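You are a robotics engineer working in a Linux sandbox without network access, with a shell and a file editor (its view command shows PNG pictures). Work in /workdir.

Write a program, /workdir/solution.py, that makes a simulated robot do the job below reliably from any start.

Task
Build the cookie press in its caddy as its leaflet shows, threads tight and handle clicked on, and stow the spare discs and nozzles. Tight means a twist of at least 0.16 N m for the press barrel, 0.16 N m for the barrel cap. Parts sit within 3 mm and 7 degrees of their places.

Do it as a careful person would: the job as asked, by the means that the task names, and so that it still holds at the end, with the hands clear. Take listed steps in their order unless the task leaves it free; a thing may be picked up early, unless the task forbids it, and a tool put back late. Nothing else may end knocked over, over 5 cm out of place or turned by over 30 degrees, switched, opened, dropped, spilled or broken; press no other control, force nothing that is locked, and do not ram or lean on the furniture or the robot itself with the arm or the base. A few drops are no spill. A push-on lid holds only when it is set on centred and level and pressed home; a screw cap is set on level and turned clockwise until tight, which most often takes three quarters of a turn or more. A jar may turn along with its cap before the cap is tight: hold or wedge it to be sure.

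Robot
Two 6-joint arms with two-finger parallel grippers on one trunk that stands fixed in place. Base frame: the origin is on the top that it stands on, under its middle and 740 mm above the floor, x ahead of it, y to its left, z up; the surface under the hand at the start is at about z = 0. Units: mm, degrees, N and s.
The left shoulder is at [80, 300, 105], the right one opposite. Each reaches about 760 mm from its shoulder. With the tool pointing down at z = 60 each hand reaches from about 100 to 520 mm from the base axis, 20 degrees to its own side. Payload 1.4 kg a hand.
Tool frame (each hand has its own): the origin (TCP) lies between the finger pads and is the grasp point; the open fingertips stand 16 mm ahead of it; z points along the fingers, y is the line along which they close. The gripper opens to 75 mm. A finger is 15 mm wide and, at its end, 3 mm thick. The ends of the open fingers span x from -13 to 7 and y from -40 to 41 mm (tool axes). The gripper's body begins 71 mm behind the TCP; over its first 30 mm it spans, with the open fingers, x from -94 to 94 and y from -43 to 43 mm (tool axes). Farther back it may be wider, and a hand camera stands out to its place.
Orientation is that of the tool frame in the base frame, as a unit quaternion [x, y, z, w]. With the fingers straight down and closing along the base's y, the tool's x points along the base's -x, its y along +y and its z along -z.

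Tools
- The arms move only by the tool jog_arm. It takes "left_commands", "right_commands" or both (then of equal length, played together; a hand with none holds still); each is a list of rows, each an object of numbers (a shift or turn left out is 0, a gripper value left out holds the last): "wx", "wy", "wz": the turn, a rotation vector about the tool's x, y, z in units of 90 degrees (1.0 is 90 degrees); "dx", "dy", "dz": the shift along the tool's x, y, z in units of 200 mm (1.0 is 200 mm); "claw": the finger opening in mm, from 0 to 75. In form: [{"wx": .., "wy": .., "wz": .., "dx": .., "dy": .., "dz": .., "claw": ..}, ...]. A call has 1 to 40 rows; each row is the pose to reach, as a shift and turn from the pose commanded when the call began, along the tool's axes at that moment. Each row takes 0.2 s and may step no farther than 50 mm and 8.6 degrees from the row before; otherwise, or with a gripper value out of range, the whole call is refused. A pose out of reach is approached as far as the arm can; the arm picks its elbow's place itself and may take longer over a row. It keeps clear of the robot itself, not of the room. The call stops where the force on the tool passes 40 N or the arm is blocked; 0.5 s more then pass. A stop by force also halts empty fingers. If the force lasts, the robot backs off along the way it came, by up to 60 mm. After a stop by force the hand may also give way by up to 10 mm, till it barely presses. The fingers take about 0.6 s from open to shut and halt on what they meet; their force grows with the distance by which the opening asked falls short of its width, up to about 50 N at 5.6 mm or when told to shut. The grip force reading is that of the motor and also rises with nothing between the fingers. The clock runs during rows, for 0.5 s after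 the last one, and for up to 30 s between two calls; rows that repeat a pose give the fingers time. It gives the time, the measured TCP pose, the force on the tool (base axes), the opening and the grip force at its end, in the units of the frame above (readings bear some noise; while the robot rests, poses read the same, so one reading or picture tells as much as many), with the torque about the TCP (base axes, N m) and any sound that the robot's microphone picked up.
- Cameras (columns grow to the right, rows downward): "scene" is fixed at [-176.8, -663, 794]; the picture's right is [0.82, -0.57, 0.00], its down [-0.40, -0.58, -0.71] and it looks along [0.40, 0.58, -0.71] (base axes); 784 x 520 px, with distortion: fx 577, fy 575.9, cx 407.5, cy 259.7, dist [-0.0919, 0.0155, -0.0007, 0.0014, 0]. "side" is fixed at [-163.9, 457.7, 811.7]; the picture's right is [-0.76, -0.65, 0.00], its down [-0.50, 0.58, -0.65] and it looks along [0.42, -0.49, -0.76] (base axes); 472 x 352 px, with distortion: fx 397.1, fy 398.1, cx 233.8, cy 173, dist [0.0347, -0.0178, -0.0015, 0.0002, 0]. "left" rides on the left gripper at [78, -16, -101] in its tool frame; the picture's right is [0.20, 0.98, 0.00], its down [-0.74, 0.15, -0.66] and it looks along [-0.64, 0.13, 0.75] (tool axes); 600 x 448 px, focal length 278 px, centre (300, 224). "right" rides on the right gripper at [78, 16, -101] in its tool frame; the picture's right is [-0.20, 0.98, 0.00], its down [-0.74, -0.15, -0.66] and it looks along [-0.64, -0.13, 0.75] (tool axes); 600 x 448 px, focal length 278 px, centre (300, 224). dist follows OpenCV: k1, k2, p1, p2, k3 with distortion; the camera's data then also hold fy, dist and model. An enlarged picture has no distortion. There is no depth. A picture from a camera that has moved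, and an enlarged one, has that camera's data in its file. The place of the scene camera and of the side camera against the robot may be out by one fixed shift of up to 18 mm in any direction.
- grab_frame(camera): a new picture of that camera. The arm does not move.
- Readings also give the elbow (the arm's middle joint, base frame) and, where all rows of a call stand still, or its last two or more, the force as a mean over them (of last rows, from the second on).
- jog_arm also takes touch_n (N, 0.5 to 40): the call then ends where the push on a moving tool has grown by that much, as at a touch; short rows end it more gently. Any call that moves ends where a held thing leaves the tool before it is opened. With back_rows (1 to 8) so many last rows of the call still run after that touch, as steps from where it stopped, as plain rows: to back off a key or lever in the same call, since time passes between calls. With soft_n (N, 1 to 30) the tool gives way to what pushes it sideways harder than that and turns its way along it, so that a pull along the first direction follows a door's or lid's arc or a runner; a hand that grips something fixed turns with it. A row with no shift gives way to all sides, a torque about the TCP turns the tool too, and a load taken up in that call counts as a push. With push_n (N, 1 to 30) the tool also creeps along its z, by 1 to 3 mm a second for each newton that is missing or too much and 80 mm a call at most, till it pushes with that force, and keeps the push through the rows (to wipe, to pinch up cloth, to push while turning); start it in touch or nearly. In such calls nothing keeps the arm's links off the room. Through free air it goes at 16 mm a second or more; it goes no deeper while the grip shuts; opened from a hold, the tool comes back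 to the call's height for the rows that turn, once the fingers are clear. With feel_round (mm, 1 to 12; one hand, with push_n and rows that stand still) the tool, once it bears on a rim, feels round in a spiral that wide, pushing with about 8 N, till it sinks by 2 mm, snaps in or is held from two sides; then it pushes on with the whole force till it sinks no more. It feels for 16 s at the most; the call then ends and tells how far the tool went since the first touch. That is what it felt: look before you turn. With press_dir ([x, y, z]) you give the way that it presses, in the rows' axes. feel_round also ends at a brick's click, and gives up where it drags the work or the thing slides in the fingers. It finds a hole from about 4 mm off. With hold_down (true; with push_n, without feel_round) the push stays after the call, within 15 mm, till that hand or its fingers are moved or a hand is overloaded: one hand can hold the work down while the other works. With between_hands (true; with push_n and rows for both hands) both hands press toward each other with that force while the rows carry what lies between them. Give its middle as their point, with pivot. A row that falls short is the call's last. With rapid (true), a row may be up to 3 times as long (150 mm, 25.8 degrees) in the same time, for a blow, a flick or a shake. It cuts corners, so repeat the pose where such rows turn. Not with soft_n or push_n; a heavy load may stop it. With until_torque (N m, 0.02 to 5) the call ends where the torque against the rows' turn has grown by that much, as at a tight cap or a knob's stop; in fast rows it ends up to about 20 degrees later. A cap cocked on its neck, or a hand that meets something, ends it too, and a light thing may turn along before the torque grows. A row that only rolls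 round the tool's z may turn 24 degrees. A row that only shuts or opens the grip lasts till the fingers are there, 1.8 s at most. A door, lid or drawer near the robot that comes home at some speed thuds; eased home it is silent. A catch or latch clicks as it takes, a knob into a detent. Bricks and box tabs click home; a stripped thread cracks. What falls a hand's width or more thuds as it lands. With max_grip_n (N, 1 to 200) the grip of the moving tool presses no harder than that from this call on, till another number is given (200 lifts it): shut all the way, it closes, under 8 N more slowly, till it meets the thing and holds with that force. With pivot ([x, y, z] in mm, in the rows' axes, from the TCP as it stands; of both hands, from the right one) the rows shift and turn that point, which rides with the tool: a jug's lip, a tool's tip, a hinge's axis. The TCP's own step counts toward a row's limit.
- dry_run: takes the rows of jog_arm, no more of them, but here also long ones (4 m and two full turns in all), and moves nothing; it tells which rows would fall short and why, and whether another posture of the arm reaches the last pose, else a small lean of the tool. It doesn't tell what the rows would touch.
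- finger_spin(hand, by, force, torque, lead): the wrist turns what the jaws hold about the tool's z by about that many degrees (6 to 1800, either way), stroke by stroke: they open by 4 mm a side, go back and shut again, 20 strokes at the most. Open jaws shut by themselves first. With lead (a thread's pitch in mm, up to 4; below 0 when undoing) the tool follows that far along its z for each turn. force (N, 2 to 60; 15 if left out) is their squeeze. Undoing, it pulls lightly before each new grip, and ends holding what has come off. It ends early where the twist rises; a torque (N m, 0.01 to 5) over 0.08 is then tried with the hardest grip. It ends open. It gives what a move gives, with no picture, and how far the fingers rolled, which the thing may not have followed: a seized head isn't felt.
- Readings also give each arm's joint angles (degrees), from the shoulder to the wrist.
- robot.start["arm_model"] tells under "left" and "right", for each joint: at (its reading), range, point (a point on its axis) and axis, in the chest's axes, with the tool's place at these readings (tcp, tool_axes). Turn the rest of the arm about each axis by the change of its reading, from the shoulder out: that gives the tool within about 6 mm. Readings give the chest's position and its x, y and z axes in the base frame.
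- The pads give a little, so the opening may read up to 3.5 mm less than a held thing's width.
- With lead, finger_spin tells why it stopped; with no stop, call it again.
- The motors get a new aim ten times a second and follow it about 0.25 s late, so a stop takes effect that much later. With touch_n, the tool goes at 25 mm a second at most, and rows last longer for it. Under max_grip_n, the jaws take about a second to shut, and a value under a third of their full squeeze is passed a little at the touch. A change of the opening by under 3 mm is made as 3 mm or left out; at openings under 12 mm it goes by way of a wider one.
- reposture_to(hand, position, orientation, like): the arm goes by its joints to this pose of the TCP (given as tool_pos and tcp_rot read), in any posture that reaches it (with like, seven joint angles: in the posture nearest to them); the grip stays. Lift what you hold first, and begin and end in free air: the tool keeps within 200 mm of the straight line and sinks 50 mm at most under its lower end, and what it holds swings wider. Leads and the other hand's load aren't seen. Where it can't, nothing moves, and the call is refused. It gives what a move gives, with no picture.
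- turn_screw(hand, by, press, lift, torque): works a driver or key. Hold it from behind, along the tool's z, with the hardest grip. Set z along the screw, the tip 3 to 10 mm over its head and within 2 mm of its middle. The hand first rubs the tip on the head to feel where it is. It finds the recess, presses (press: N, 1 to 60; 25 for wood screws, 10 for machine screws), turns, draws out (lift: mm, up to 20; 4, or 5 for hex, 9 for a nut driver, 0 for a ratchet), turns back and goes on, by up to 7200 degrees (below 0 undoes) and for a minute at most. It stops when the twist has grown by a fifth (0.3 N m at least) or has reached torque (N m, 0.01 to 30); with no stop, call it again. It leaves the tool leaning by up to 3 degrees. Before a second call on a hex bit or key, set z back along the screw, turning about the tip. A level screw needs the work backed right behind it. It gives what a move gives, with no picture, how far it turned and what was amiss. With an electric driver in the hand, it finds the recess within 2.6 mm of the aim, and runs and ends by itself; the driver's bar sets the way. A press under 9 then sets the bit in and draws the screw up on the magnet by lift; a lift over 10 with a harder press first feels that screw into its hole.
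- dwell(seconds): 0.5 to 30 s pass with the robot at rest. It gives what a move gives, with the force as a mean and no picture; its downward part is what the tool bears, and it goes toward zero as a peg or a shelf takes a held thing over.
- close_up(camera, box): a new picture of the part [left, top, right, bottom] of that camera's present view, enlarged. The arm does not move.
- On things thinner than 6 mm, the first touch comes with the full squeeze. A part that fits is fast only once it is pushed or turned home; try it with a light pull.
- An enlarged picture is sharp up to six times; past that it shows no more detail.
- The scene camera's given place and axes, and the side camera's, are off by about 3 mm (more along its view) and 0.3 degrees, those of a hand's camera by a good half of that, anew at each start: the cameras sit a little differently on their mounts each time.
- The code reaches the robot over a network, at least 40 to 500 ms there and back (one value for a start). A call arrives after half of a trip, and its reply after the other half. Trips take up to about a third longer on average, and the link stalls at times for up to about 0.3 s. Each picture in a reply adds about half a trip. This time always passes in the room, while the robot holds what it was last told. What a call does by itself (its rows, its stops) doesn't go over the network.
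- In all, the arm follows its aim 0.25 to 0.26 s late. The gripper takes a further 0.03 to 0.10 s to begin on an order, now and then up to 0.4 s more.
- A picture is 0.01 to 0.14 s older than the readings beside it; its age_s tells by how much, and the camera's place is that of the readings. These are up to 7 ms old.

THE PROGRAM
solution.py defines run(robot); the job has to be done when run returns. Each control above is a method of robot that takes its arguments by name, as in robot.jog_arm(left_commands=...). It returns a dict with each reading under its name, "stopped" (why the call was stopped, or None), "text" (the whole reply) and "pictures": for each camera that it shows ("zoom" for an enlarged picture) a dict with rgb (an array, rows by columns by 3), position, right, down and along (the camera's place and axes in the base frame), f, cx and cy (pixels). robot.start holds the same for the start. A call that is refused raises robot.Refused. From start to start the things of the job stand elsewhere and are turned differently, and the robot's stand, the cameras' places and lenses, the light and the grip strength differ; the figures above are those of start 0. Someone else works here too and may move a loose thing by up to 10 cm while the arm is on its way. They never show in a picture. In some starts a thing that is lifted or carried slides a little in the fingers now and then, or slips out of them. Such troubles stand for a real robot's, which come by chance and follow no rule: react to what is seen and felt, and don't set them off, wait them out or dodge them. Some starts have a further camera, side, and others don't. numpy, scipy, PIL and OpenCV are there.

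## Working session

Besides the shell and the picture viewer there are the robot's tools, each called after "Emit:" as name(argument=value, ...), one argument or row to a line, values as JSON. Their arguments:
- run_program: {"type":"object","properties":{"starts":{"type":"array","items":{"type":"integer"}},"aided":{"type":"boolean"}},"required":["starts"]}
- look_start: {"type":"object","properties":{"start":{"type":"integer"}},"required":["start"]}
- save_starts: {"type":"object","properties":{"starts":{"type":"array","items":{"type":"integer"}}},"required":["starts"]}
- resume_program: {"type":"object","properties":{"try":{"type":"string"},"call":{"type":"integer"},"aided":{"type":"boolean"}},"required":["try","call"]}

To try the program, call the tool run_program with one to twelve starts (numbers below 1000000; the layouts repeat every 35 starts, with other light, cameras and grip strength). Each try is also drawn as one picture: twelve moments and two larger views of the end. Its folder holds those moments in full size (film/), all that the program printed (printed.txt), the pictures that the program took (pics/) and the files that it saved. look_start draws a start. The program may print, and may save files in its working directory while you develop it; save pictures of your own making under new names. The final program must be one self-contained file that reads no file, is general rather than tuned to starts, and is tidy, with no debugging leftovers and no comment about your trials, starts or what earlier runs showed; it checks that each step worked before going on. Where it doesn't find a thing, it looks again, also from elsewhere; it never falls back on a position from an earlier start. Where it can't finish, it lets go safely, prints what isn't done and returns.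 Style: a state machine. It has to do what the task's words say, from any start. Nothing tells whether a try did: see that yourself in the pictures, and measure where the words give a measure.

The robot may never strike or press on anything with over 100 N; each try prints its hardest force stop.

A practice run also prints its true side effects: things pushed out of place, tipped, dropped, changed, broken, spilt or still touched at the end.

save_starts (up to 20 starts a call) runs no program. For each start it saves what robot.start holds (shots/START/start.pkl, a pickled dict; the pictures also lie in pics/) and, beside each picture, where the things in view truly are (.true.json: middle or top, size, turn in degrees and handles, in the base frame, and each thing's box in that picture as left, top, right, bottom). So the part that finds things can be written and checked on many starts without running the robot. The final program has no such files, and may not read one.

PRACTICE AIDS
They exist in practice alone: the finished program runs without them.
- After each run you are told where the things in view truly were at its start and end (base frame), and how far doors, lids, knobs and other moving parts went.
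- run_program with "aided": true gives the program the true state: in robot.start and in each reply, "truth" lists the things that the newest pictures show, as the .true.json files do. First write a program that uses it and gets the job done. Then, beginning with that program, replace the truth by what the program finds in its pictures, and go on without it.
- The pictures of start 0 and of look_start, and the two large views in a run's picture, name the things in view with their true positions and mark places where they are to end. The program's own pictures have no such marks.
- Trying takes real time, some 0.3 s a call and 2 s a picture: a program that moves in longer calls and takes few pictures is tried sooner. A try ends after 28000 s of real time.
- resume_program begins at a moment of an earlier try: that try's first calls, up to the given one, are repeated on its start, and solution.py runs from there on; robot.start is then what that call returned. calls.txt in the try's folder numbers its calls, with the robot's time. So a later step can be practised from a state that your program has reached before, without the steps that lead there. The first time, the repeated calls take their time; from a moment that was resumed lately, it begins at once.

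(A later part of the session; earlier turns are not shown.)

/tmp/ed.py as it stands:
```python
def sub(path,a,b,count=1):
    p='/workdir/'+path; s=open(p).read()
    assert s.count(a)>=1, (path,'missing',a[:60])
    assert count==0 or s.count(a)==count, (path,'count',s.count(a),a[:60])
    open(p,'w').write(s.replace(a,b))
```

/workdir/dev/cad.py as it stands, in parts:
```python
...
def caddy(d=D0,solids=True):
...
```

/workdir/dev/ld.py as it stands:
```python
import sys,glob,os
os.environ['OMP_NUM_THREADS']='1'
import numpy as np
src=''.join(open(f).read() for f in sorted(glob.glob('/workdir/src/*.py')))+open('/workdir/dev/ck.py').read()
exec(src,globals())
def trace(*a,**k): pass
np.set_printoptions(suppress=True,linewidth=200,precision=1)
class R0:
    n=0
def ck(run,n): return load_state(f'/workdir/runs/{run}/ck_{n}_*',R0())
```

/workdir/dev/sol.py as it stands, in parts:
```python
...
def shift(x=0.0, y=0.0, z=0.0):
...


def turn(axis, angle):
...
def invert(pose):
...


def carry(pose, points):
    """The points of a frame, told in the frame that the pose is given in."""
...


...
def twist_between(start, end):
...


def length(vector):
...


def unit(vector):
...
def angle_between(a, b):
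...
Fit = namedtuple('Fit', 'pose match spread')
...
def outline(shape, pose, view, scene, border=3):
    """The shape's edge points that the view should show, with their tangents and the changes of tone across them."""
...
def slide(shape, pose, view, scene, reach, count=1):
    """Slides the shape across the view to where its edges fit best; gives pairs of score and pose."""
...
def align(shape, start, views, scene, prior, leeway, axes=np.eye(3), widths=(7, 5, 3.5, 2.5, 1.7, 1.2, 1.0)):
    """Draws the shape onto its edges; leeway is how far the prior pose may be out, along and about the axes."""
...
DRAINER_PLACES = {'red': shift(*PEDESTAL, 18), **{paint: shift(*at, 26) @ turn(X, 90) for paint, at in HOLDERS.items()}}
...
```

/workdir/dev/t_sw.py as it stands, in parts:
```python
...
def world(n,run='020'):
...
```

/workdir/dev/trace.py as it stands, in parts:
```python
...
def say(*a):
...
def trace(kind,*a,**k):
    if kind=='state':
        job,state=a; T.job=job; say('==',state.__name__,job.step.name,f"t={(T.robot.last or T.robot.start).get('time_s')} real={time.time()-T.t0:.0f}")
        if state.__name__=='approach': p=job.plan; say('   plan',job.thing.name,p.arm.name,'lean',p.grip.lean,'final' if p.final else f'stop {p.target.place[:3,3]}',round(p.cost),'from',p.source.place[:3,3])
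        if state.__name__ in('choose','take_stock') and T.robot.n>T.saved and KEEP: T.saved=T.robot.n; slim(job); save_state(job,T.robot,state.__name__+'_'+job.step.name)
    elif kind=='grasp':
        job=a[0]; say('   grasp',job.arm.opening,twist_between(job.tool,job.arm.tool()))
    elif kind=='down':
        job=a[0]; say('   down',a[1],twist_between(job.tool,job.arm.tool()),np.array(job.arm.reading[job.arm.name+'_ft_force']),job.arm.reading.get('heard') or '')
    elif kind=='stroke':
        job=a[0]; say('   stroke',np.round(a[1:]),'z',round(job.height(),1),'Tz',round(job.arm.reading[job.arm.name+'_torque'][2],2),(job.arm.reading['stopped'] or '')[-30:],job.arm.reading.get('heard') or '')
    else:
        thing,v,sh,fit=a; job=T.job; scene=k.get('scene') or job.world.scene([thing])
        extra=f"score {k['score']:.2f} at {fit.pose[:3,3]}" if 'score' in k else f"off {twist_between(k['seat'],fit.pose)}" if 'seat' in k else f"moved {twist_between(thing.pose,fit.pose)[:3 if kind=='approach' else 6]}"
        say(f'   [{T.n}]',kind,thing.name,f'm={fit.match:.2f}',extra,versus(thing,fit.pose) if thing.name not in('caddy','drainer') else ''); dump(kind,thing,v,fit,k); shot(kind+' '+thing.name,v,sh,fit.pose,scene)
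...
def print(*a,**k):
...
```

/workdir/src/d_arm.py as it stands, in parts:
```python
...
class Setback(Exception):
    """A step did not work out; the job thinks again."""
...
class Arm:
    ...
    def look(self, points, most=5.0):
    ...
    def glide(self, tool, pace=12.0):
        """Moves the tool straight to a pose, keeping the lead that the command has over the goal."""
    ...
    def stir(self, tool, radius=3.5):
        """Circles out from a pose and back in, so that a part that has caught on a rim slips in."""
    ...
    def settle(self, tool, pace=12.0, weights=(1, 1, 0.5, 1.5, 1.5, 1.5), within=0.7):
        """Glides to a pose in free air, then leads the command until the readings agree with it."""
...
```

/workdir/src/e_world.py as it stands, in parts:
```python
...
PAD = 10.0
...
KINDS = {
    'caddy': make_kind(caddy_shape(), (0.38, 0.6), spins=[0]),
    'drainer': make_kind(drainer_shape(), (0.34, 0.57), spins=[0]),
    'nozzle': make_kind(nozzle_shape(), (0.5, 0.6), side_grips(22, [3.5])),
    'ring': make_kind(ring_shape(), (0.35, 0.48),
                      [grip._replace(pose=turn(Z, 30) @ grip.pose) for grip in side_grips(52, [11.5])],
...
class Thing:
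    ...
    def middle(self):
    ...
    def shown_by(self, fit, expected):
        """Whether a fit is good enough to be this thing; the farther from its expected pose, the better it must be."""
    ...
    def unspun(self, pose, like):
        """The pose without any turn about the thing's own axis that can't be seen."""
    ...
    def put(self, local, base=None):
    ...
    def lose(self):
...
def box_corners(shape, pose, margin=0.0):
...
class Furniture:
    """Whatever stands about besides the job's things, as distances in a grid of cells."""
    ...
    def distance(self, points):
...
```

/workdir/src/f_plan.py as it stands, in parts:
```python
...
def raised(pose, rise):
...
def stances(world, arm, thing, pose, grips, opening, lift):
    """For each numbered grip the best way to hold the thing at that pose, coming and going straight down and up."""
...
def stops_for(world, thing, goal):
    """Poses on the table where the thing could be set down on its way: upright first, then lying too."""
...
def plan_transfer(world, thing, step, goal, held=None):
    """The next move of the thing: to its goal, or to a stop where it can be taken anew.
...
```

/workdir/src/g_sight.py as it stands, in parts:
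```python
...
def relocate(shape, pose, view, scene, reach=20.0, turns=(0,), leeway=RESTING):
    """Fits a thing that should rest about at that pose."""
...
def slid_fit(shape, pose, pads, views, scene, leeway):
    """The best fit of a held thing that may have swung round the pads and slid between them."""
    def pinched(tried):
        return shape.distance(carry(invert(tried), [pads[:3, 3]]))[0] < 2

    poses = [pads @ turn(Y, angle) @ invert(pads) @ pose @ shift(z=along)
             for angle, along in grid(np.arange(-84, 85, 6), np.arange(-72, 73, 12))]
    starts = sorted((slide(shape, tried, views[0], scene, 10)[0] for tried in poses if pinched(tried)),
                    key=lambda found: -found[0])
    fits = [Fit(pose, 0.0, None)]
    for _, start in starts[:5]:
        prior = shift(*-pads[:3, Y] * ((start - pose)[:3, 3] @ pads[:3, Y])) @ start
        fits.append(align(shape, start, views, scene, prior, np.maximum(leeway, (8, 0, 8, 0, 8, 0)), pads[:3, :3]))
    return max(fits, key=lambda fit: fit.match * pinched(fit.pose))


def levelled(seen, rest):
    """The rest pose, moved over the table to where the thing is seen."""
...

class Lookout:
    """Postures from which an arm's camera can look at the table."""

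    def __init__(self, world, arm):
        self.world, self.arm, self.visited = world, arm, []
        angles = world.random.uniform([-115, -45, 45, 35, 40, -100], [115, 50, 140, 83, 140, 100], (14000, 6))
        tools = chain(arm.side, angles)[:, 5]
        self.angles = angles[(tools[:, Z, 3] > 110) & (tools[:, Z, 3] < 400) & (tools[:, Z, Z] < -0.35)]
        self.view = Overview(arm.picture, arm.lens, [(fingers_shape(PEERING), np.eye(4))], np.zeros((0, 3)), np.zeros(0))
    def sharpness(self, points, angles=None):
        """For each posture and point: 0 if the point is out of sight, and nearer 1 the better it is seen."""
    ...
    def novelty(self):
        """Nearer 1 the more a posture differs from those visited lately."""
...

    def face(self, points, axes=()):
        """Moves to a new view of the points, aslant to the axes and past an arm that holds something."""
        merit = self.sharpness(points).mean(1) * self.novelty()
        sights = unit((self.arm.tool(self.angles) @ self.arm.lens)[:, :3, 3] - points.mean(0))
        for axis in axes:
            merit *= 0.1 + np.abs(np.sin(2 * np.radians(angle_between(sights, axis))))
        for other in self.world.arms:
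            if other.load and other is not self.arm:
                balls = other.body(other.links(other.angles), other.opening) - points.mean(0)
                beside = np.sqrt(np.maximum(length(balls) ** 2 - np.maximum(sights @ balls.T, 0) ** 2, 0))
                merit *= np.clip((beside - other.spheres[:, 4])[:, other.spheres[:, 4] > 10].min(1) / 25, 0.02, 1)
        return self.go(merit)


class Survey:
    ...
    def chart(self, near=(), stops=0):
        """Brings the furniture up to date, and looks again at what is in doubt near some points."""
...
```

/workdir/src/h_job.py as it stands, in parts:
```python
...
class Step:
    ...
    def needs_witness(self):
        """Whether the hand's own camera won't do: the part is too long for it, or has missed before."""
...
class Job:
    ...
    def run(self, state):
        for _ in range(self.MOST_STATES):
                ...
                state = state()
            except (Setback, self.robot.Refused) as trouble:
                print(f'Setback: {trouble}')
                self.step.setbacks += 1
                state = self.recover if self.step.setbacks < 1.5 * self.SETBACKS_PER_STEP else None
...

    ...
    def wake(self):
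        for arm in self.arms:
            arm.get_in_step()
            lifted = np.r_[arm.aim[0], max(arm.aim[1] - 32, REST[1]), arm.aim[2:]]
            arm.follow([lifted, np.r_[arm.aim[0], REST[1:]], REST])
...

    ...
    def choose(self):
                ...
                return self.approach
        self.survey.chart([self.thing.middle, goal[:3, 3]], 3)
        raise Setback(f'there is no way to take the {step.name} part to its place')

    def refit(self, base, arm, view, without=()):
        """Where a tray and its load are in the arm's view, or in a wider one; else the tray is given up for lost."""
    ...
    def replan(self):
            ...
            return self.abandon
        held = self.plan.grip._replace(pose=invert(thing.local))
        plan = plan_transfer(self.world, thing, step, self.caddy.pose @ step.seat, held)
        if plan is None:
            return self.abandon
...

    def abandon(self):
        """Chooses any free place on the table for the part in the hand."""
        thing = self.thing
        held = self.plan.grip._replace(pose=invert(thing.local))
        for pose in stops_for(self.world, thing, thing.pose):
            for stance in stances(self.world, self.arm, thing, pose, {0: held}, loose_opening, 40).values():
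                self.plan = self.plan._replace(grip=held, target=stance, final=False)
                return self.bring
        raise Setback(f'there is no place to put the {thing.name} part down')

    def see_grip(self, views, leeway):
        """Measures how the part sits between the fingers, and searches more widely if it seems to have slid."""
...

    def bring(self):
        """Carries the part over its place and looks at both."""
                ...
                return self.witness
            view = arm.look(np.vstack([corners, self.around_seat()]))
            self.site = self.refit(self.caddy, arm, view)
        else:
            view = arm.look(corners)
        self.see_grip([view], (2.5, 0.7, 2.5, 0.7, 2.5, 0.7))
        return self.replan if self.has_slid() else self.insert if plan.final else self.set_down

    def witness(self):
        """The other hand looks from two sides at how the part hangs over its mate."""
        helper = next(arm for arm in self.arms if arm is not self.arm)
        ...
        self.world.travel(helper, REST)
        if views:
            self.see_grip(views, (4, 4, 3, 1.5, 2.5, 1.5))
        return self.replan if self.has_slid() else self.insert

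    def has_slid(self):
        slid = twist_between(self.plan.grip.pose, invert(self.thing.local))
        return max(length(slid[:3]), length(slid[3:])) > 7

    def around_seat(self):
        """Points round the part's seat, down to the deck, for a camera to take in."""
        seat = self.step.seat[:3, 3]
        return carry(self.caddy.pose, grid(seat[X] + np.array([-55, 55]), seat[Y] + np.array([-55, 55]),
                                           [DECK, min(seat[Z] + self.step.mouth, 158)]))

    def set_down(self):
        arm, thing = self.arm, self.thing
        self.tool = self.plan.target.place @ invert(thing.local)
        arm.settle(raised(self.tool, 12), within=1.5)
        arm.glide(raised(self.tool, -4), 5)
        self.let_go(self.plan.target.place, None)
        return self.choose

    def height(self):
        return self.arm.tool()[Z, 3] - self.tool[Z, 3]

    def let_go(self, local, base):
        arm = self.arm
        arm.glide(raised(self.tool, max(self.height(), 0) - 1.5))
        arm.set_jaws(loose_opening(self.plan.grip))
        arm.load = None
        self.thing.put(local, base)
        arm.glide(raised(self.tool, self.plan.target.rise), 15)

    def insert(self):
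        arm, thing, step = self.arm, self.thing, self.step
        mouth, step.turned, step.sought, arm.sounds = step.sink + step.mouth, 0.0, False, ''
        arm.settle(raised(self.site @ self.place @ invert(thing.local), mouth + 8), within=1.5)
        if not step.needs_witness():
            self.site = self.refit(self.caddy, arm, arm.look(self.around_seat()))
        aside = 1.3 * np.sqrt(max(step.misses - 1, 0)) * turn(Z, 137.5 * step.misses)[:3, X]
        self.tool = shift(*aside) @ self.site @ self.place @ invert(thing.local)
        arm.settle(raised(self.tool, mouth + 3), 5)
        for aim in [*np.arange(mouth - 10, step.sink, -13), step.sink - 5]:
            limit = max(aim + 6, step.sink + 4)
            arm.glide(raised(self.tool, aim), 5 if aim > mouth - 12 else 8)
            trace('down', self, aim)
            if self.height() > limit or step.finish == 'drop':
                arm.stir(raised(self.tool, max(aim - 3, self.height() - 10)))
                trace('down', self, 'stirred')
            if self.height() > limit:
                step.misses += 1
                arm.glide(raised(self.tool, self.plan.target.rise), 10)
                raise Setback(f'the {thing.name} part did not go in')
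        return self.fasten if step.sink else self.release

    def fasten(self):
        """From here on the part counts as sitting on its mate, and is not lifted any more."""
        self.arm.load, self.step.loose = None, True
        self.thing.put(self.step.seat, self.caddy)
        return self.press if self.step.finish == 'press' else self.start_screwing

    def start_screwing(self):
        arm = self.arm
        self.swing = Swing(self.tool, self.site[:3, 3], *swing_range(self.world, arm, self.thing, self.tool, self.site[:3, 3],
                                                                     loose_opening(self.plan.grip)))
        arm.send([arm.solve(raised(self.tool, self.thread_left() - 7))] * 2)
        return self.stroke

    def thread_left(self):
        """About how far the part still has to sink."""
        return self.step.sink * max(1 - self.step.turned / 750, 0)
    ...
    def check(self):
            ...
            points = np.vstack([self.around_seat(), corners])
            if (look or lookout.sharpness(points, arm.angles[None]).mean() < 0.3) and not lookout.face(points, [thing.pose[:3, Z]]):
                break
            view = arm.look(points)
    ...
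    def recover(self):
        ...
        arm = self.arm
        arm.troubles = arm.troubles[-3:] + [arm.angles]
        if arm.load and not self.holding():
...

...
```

View /workdir/dev/m.png

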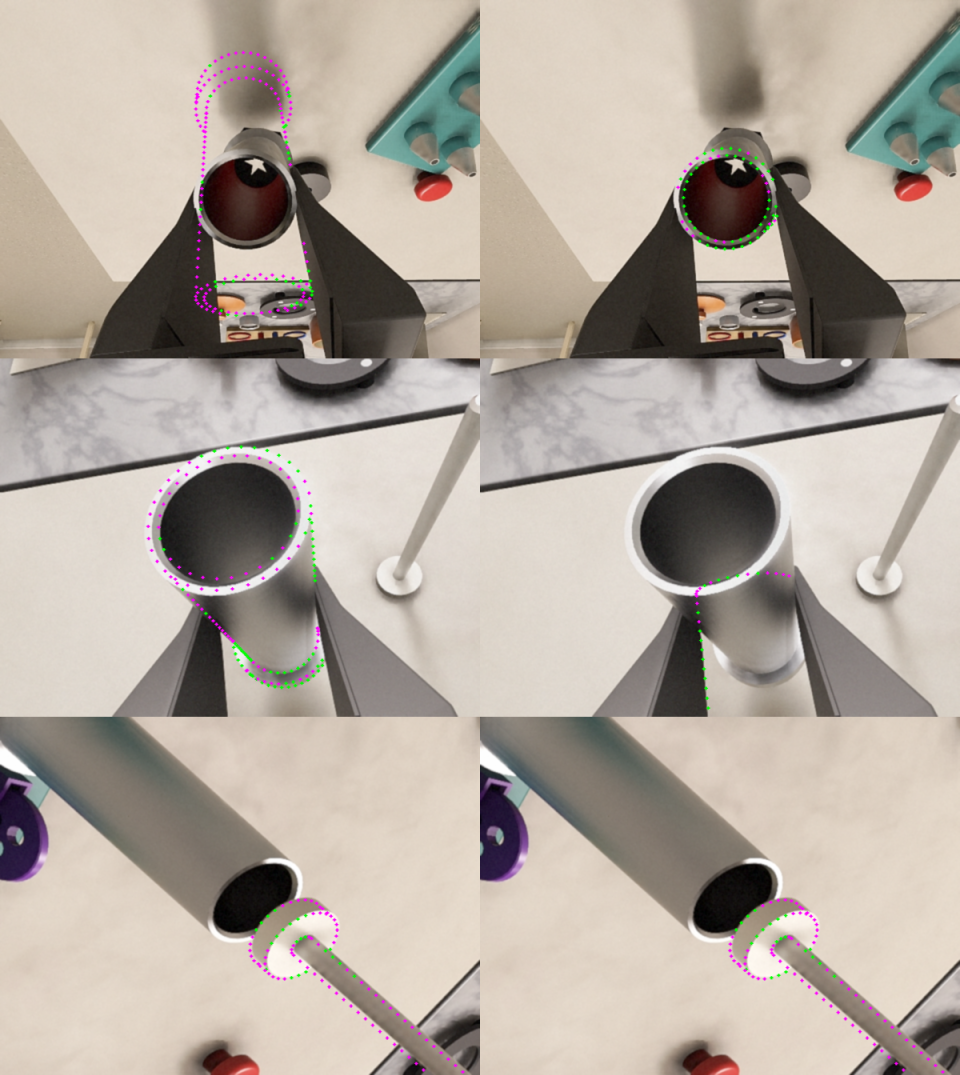

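```bash
cd /workdir; cat > /tmp/e2.py <<'E'
exec(open('/tmp/ed.py').read())
sub('src/g_sight.py','''    def pinched(tried):
        return shape.distance(carry(invert(tried), [pads[:3, 3]]))[0] < 2

''','''    def pinched(tried):
        return shape.distance(carry(invert(tried), [pads[:3, 3]]))[0] < 2

    def shown(tried):
        return len(outline(shape, tried, views[0], scene)[0])

''')
sub('src/g_sight.py','''    starts = sorted((slide(shape, tried, views[0], scene, 10)[0] for tried in poses if pinched(tried)),
                    key=lambda found: -found[0])
    fits = [Fit(pose, 0.0, None)]
    for _, start in starts[:5]:
''','''    enough = 0.45 * shown(pose)
    starts = [slide(shape, tried, views[0], scene, 10)[0] for tried in poses if pinched(tried) and shown(tried) > enough]
    fits = [Fit(pose, 0.0, None)]
    for _, start in sorted(starts, key=lambda found: -found[0])[:5]:
''')
sub('src/g_sight.py','''    def face(self, points, axes=()):
        """Moves to a new view of the points, aslant to the axes and past an arm that holds something."""
        merit = self.sharpness(points).mean(1) * self.novelty()
        sights = unit((self.arm.tool(self.angles) @ self.arm.lens)[:, :3, 3] - points.mean(0))
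        for axis in axes:
            merit *= 0.1 + np.abs(np.sin(2 * np.radians(angle_between(sights, axis))))
''','''    def sights(self, points, angles):
        return unit((self.arm.tool(angles) @ self.arm.lens)[..., :3, 3] - points.mean(0))

    def faces(self, points, axis):
        """Whether the camera has a good view of the points already, aslant to the axis."""
        angles = self.arm.angles[None]
        return self.sharpness(points, angles).mean() > 0.3 and aslant(self.sights(points, angles), axis)[0] > 0.45

    def face(self, points, axes=()):
        """Moves to a new view of the points, aslant to the axes and past an arm that holds something."""
        merit, sights = self.sharpness(points).mean(1) * self.novelty(), self.sights(points, self.angles)
        for axis in axes:
            merit *= 0.1 + aslant(sights, axis)
''')
sub('src/g_sight.py','''class Lookout:''','''def aslant(sights, axis):
    """1 for sights at 45 degrees to the axis; 0 for those along it or across it."""
    return np.abs(np.sin(2 * np.radians(angle_between(sights, axis))))


class Lookout:''')
H='src/h_job.py'
sub(H,"""            if (look or lookout.sharpness(points, arm.angles[None]).mean() < 0.3) and not lookout.face(points, [thing.pose[:3, Z]]):
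""","""            if (look or not lookout.faces(points, thing.pose[:3, Z])) and not lookout.face(points, [thing.pose[:3, Z]]):
""")
sub(H,"""            for arm in self.arms:
                arm.troubles = []
""","""            self.world.furniture.margin = Furniture.MARGIN
            for arm in self.arms:
                arm.troubles = []
""")
sub(H,"arm.troubles[-3:]","arm.troubles[-6:]")
sub(H,"""        self.survey.chart([self.thing.middle, goal[:3, 3]], 3)
        raise Setback(f'there is no way to take the {step.name} part to its place')
""","""        return self.review

    def review(self):
        \"\"\"No way was found: looks anew at the part and at what stands round it, and accepts narrower gaps.\"\"\"
        thing, furniture = self.thing, self.world.furniture
        furniture.margin = max(furniture.margin - 3, -4)
        arm = max(self.arms, key=lambda arm: arm.side * thing.middle[Y])
        corners = box_corners(thing.shape, thing.pose, 30)
        if not thing.base and self.survey.lookouts[arm].face(corners):
            view = arm.look(corners, 4)
            fit = relocate(thing.shape, thing.pose, view, self.world.scene([thing]), 25, (-6, 0, 6))
            trace('approach', thing, view, thing.shape, fit)
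            if not thing.shown_by(fit, thing.pose):
                thing.lose()
                raise Setback(f'the {thing.name} part is not where it was')
            thing.put(levelled(fit.pose, thing.pose))
        self.survey.chart([thing.middle, (self.caddy.pose @ self.step.seat)[:3, 3]], 3)
        raise Setback(f'there is no way to take the {thing.name} part to its place')
""")
sub(H,"""        held = self.plan.grip._replace(pose=invert(thing.local))
        plan = plan_transfer(self.world, thing, step, self.caddy.pose @ step.seat, held)
""","""        plan = plan_transfer(self.world, thing, step, self.caddy.pose @ step.seat, self.held())
""")
sub(H,'''        thing = self.thing
        held = self.plan.grip._replace(pose=invert(thing.local))
        for pose in stops_for(self.world, thing, thing.pose):
            for stance in stances(self.world, self.arm, thing, pose, {0: held}, loose_opening, 40).values():
                self.plan = self.plan._replace(grip=held, target=stance, final=False)
                return self.bring
''','''        thing, held = self.thing, self.held()
        for drop in (0, 5, 12, 25):
            for pose in stops_for(self.world, thing, thing.pose):
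                for stance in stances(self.world, self.arm, thing, raised(pose, drop), {0: held}, loose_opening, 40).values():
                    self.plan = self.plan._replace(grip=held, target=stance, final=False)
                    return self.bring
''')
s=open('/workdir/'+H).read()
a=s.index("    def see_grip("); b=s.index("    def bring(")
s=s[:a]+'''    def has_slid(self):
        slid = twist_between(self.plan.grip.pose, invert(self.thing.local))
        return max(length(slid[:3]), length(slid[3:])) > 7

    def held(self):
        """The grip that the hand has on its part."""
        grip = self.plan.grip
        if not self.has_slid():
            return grip._replace(cost=0.0)
        pose = invert(self.thing.local)
        return grip._replace(pose=pose, lean=np.degrees(np.arctan2(pose[Z, X], -pose[Z, Z])) if grip.width > 5 else grip.lean)

    def see_grip(self, views, leeway=(2.5, 0.7, 2.5, 0.7, 2.5, 0.7)):
        """Measures how the part sits between the fingers; tells whether the views showed that."""
        thing, tool, scene = self.thing, self.arm.tool(), self.world.scene([self.thing])
        fit = align(thing.shape, thing.pose, views, scene, thing.pose, leeway, tool[:3, :3])
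        trace('in hand', thing, views[-1], thing.shape, fit, scene=scene)
        if fit.match < 0.62:
            slid = slid_fit(thing.shape, thing.pose, tool @ shift(z=PAD), views, scene, leeway)
            trace('slid', thing, views[0], thing.shape, slid, scene=scene)
            fit = slid if slid.match > max(fit.match + 0.12, thing.kind.sure_match) else fit
        if fit.match > max(thing.kind.least_match, 0.35):
            thing.put(invert(tool) @ thing.unspun(fit.pose, thing.pose), self.arm)
        return fit.match > thing.kind.least_match

'''+s[b:]
a=s.index("            view = arm.look(np.vstack([corners, self.around_seat()]))"); b=s.index("    def witness(")
s=s[:a]+'''            view = arm.look(np.vstack([corners, self.around_seat()]))
            self.site = self.refit(self.caddy, arm, view)
            if not self.see_grip([view]):
                return self.witness
        else:
            self.see_grip([arm.look(corners)])
        return self.replan if self.has_slid() else self.insert if plan.final else self.set_down

'''+s[b:]
a=s.index("        if views:\n            self.see_grip("); b=s.index("    def around_seat(")
s=s[:a]+'''        seen = bool(views) and self.see_grip(views, (4, 4, 3, 1.5, 2.5, 1.5))
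        if not seen and self.step.misses > 1 and self.step.name not in DRAINER_PLACES:
            return self.abandon
        return self.replan if self.has_slid() else self.insert

'''+s[b:]
a=s.index("    def set_down("); b=s.index("    def let_go(")
s=s[:a]+'''    def height(self):
        return self.arm.tool()[Z, 3] - self.tool[Z, 3]

    def lower(self, height):
        """Lowers the part in stages to that height over its place; tells whether it got there untouched."""
        start = self.height()
        for aim in np.linspace(start, height, 2 + int(abs(start - height) / 16))[1:]:
            self.arm.glide(raised(self.tool, aim), 8)
            if self.height() > aim + 7:
                return False
        self.arm.settle(raised(self.tool, height), within=1.5)
        return True

    def set_down(self):
        self.tool = self.plan.target.place @ invert(self.thing.local)
        if self.lower(12):
            self.arm.glide(raised(self.tool, -4), 5)
        self.let_go(self.plan.target.place, None)
        return self.choose

'''+s[b:]
a=s.index("    def insert("); b=s.index("    def fasten(")
s=s[:a]+'''    def insert(self):
        arm, thing, step = self.arm, self.thing, self.step
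        mouth, step.turned, step.sought, arm.sounds = step.sink + step.mouth, 0.0, False, ''
        self.tool = self.site @ self.place @ invert(thing.local)
        if not self.lower(mouth + 8):
            return self.miss
        if not step.needs_witness():
            self.site = self.refit(self.caddy, arm, arm.look(self.around_seat()))
        aside = 1.3 * np.sqrt(max(step.misses - 1, 0)) * turn(Z, 137.5 * step.misses)[:3, X]
        self.tool = shift(*aside) @ self.site @ self.place @ invert(thing.local)
        arm.settle(raised(self.tool, mouth + 3), 5)
        for aim in [*np.arange(mouth - 10, step.sink, -13), step.sink - 5]:
            limit = max(aim + 6, step.sink + 4) + 5 * (step.finish == 'drop')
            arm.glide(raised(self.tool, aim), 5 if aim > mouth - 12 else 8)
            trace('down', self, aim)
            if self.height() > limit or step.finish == 'drop':
                arm.stir(raised(self.tool, max(aim - 3, self.height() - 10)))
                trace('down', self, 'stirred')
            if self.height() > limit:
                return self.miss
        return self.fasten if step.sink else self.release

    def miss(self):
        """The part has stopped short. It may have slid in the fingers and be home; else it is lifted off again."""
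        arm, thing, step = self.arm, self.thing, self.step
        arm.glide(raised(self.tool, self.height() - 2))
        if step.finish == 'screw':
            self.see_grip([arm.look(box_corners(thing.shape, thing.pose, 30))])
            off = twist_between(self.site @ self.place, thing.pose)
            if self.has_slid() and length(off[:2]) < 4 and off[Z] < step.sink + 4 and length(off[3:5]) < 4:
                self.tool = raised(arm.tool(), -step.sink)
                return self.fasten
        step.misses += 1
        arm.glide(raised(self.tool, max(self.plan.target.rise, self.height() + 15)), 10)
        raise Setback(f'the {thing.name} part did not go in')

'''+s[b:]
open('/workdir/'+H,'w').write(s)
sub(H,"""            except (Setback, self.robot.Refused) as trouble:
                print(f'Setback: {trouble}')
                self.step.setbacks += 1""","""            except (Setback, self.robot.Refused, ValueError, IndexError) as trouble:
                print(f'Setback: {trouble}')
                trace('trouble', trouble)
                self.step.setbacks += 1""")
sub('dev/trace.py',"""    elif kind=='grasp':""","""    elif kind=='trouble':
        if not isinstance(a[0],Setback): import traceback; say('!! EXC',traceback.format_exc())
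    elif kind=='grasp':""")
E
python /tmp/e2.py; grep -n "has_slid" src/h_job.py; cd dev; OMP_NUM_THREADS=1 python s7.py barrel 029_start24 029_start0; OMP_NUM_THREADS=1 python s7.py green,blue,yellow,purple,nozzle,ring,red,cap,handle 029_start24 029_start27 029_start0 | awk '{print $1,$2,$4,$6,$8,$9,$11,$12,$13,$14,$15}'
python - <<'E'
from ld import *
for g in KINDS['barrel'].grips[:12]: print(g.lean, np.degrees(np.arctan2(g.pose[Z,X],-g.pose[Z,Z])))
E
```

```text
299:    def has_slid(self):
306:        if not self.has_slid():
341:        return self.replan if self.has_slid() else self.insert if plan.final else self.set_down
357:        return self.replan if self.has_slid() else self.insert
422:            if self.has_slid() and length(off[:2]) < 4 and off[Z] < step.sink + 4 and length(off[3:5]) < 4:
029_start0/d113.pkl barrel nom 0.64 slid 0.64 moved 2 1 err [-0.5 -0.3  1. ] 4.2
029_start0/d116.pkl barrel nom 0.72 slid 0.73 moved 3 0 err [-1.1  0.5  0.1] 4.5
029_start24/d106.pkl barrel nom 0.72 slid 0.73 moved 4 0 err [-0.5  0.1 -3.4] 4.5
029_start24/d109.pkl barrel nom 0.43 slid 0.81 moved 46 1 err [ 0.5 -1.1 -1.2] 4.5
029_start24/d131.pkl barrel nom 0.33 slid 0.76 moved 40 38 err [ 22.4 -64.4  -1.1] 3.8
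029_start0/d037.pkl green 0.52 0.59 1 0 [-0.2 -0.9 -0.9] 0.3 
029_start0/d045.pkl blue 0.52 0.63 2 0 [-0.4 -1.7 -0. ] 0.3
029_start0/d053.pkl yellow 0.44 0.51 3 0 [-1.1 -1.8 -2.4] 0.3 
029_start0/d058.pkl yellow 0.57 0.00 0 0 [-3. -1.9 0.5] 0.0 
029_start0/d065.pkl purple 0.42 0.43 0 0 [-1.4 -1.4 -2. ] 0.3
029_start0/d072.pkl nozzle 0.66 0.65 1 0 [-0.8 0. 0. ] 0.9
029_start0/d078.pkl nozzle 0.85 0.85 1 2 [-0.4 0.7 0.7] 1.3 
029_start0/d084.pkl nozzle 0.85 0.85 1 1 [ 0.3 -0.7 -1.5] 1.1
029_start0/d090.pkl nozzle 0.86 0.86 3 0 [-1.4 2.7 -0.8] 1.1 
029_start0/d093.pkl nozzle 0.58 0.61 1 1 [-0.1 0.2 -0.5] 0.9 
029_start0/d100.pkl ring 0.53 0.53 1 0 [-0.5 0.6 0.5] 1.2 
029_start0/d108.pkl red 0.71 0.00 0 0 [-1.5 -0.4 0.2] 0.0 
029_start0/d128.pkl cap 0.76 0.76 0 0 [-0.7 0.1 0.7] 0.7 
029_start0/d134.pkl handle 0.46 0.48 0 1 [ 1.1 0.3 -0.4] 0.9
029_start24/d026.pkl green 0.23 0.44 16 1 [ -2.3 -11.8 -11.1] 0.3
029_start24/d029.pkl green 0.11 0.00 0 0 [ -1.7 -11.6 -11.2] 0.0
029_start24/d032.pkl green 0.18 0.00 0 0 [ -1.9 -12.9 -43.5] 0.0
029_start24/d035.pkl green 0.13 0.00 0 0 [ -4.5 -29.6 -46.9] 0.0
029_start24/d038.pkl green 0.20 0.00 0 0 [ -6.4 -37.5 -70.6] 0.0
029_start24/d046.pkl blue 0.28 0.31 1 0 [-0.5 1.2 0.1] 0.3 
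029_start24/d054.pkl yellow 0.55 0.64 3 0 [-0.6 1.2 1.2] 0.3 
029_start24/d062.pkl purple 0.39 0.46 13 0 [ -1.8 -11.4 -1.5] 0.3
029_start24/d069.pkl nozzle 0.70 0.70 1 0 [-0.7 0. 0.8] 0.9 
029_start24/d075.pkl nozzle 0.66 0.67 1 0 [-0.3 0.3 1.2] 1.0 
029_start24/d081.pkl nozzle 0.86 0.86 1 0 [-0.8 -0.1 1.4] 1.4 
029_start24/d087.pkl nozzle 0.79 0.79 1 1 [-0.2 0. 0.6] 1.5 
029_start24/d093.pkl ring 0.51 0.51 0 0 [-0.3 0.8 0.7] 1.5 
029_start24/d101.pkl red 0.72 0.00 0 0 [ 1.7 -0.4 -3.2] 0.0
029_start27/d027.pkl green 0.44 0.50 2 1 [-0.1 -0.4 1.1] 0.4 
029_start27/d032.pkl green 0.65 0.63 4 1 [0.8 3. 2.6] 0.5 
029_start27/d038.pkl blue 0.38 0.40 2 0 [-0.7 -0.8 -0.9] 0.4 
029_start27/d046.pkl yellow 0.53 0.58 1 0 [-0.1 -0.9 -0.1] 0.4 
029_start27/d054.pkl purple 0.49 0.48 1 0 [-0.2 -1.8 -0.8] 0.4 
029_start27/d062.pkl nozzle 0.65 0.65 1 1 [ 1. -0.8 -0.3] 1.1
029_start27/d068.pkl nozzle 0.67 0.67 2 2 [ 0.8 -2.3 -2.4] 1.2
029_start27/d074.pkl nozzle 0.61 0.60 1 1 [ 0.8 -0.6 -0.6] 1.2
029_start27/d082.pkl nozzle 0.68 0.68 1 0 [0. 0. 1.] 1.1 
029_start27/d088.pkl ring 0.42 0.42 1 0 [-0.4 0.1 0.9] 1.2 
029_start27/d096.pkl red 0.70 0.00 0 0 [ 0.2 -0.8 -3. ]
029_start27/d116.pkl cap 0.67 0.67 1 0 [ 0.3 -0.5 0.2] 0.5
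029_start27/d122.pkl handle 0.44 0.45 2 1 [ 1.9 -2.1 -1.1] 1.0
0 -7.016709298534876e-15
10 -9.999999999999996
20 -20.00000000000001
30 -29.999999999999996
40 -40.000000000000014
50 -50.0
60 -60.00000000000001
70 -70.0
-15 15.000000000000002
-30 30.00000000000001
-45 44.99999999999999
-60 59.99999999999997
```

```bash
cd /workdir; python - <<'E'
exec(open('/tmp/ed.py').read())
sub('src/h_job.py',"np.arctan2(pose[Z, X], -pose[Z, Z])","np.arctan2(-pose[Z, X], -pose[Z, Z])")
sub('src/g_sight.py',"[pads[:3, 3]]))[0] < 2","[pads[:3, 3]]))[0] < 5")
E
rm -rf runs/00* runs/01* runs/020* runs/021* runs/022* runs/023* runs/024*; dev/mk.sh ck.py trace.py; python -m pyflakes solution.py 2>/dev/null | head; cd dev; cat n2.py
```

```text
from ld import *
import pickle,json,time
exec(open('fake.py').read().split('\n',1)[1].replace('F.build()','F.build([])'))
def sim(n,verbose=True):
    w=fakeworld(n,True); caddy=w.named('caddy')[0]; placed=[]; out=[]
    for step in leaflet_steps():
        goal=caddy.pose@step.seat; things=sorted([t for t in w.named(step.name) if t not in placed],key=lambda t:length(t.middle-goal[:3,3]))
        if not things: out.append('?'); continue
        th=things[0]; s=''; t0=time.time()
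        for k in range(5):
            p=plan_transfer(w,th,step,goal)
            if p is None: s+='NONE'; break
            s+=f'{p.arm.name[0]}{p.grip.lean}' + ('' if p.final else '>')
            if p.final: break
            th.put(p.target.place)
        if 'NONE' in s or '>' in s or p.cost>90 or step.name in('plunger','cap','handle'): out.append(f'{step.name[:3]}:{s}'+(f'({p.cost:.0f})' if p and p.cost>60 else '')+(f' {time.time()-t0:.0f}s' if time.time()-t0>8 else ''))
        th.put(step.seat,caddy); placed.append(th)
    print(n,' '.join(out),flush=True)
if __name__=='__main__':
    for n in map(int,sys.argv[1:]): sim(n)
```

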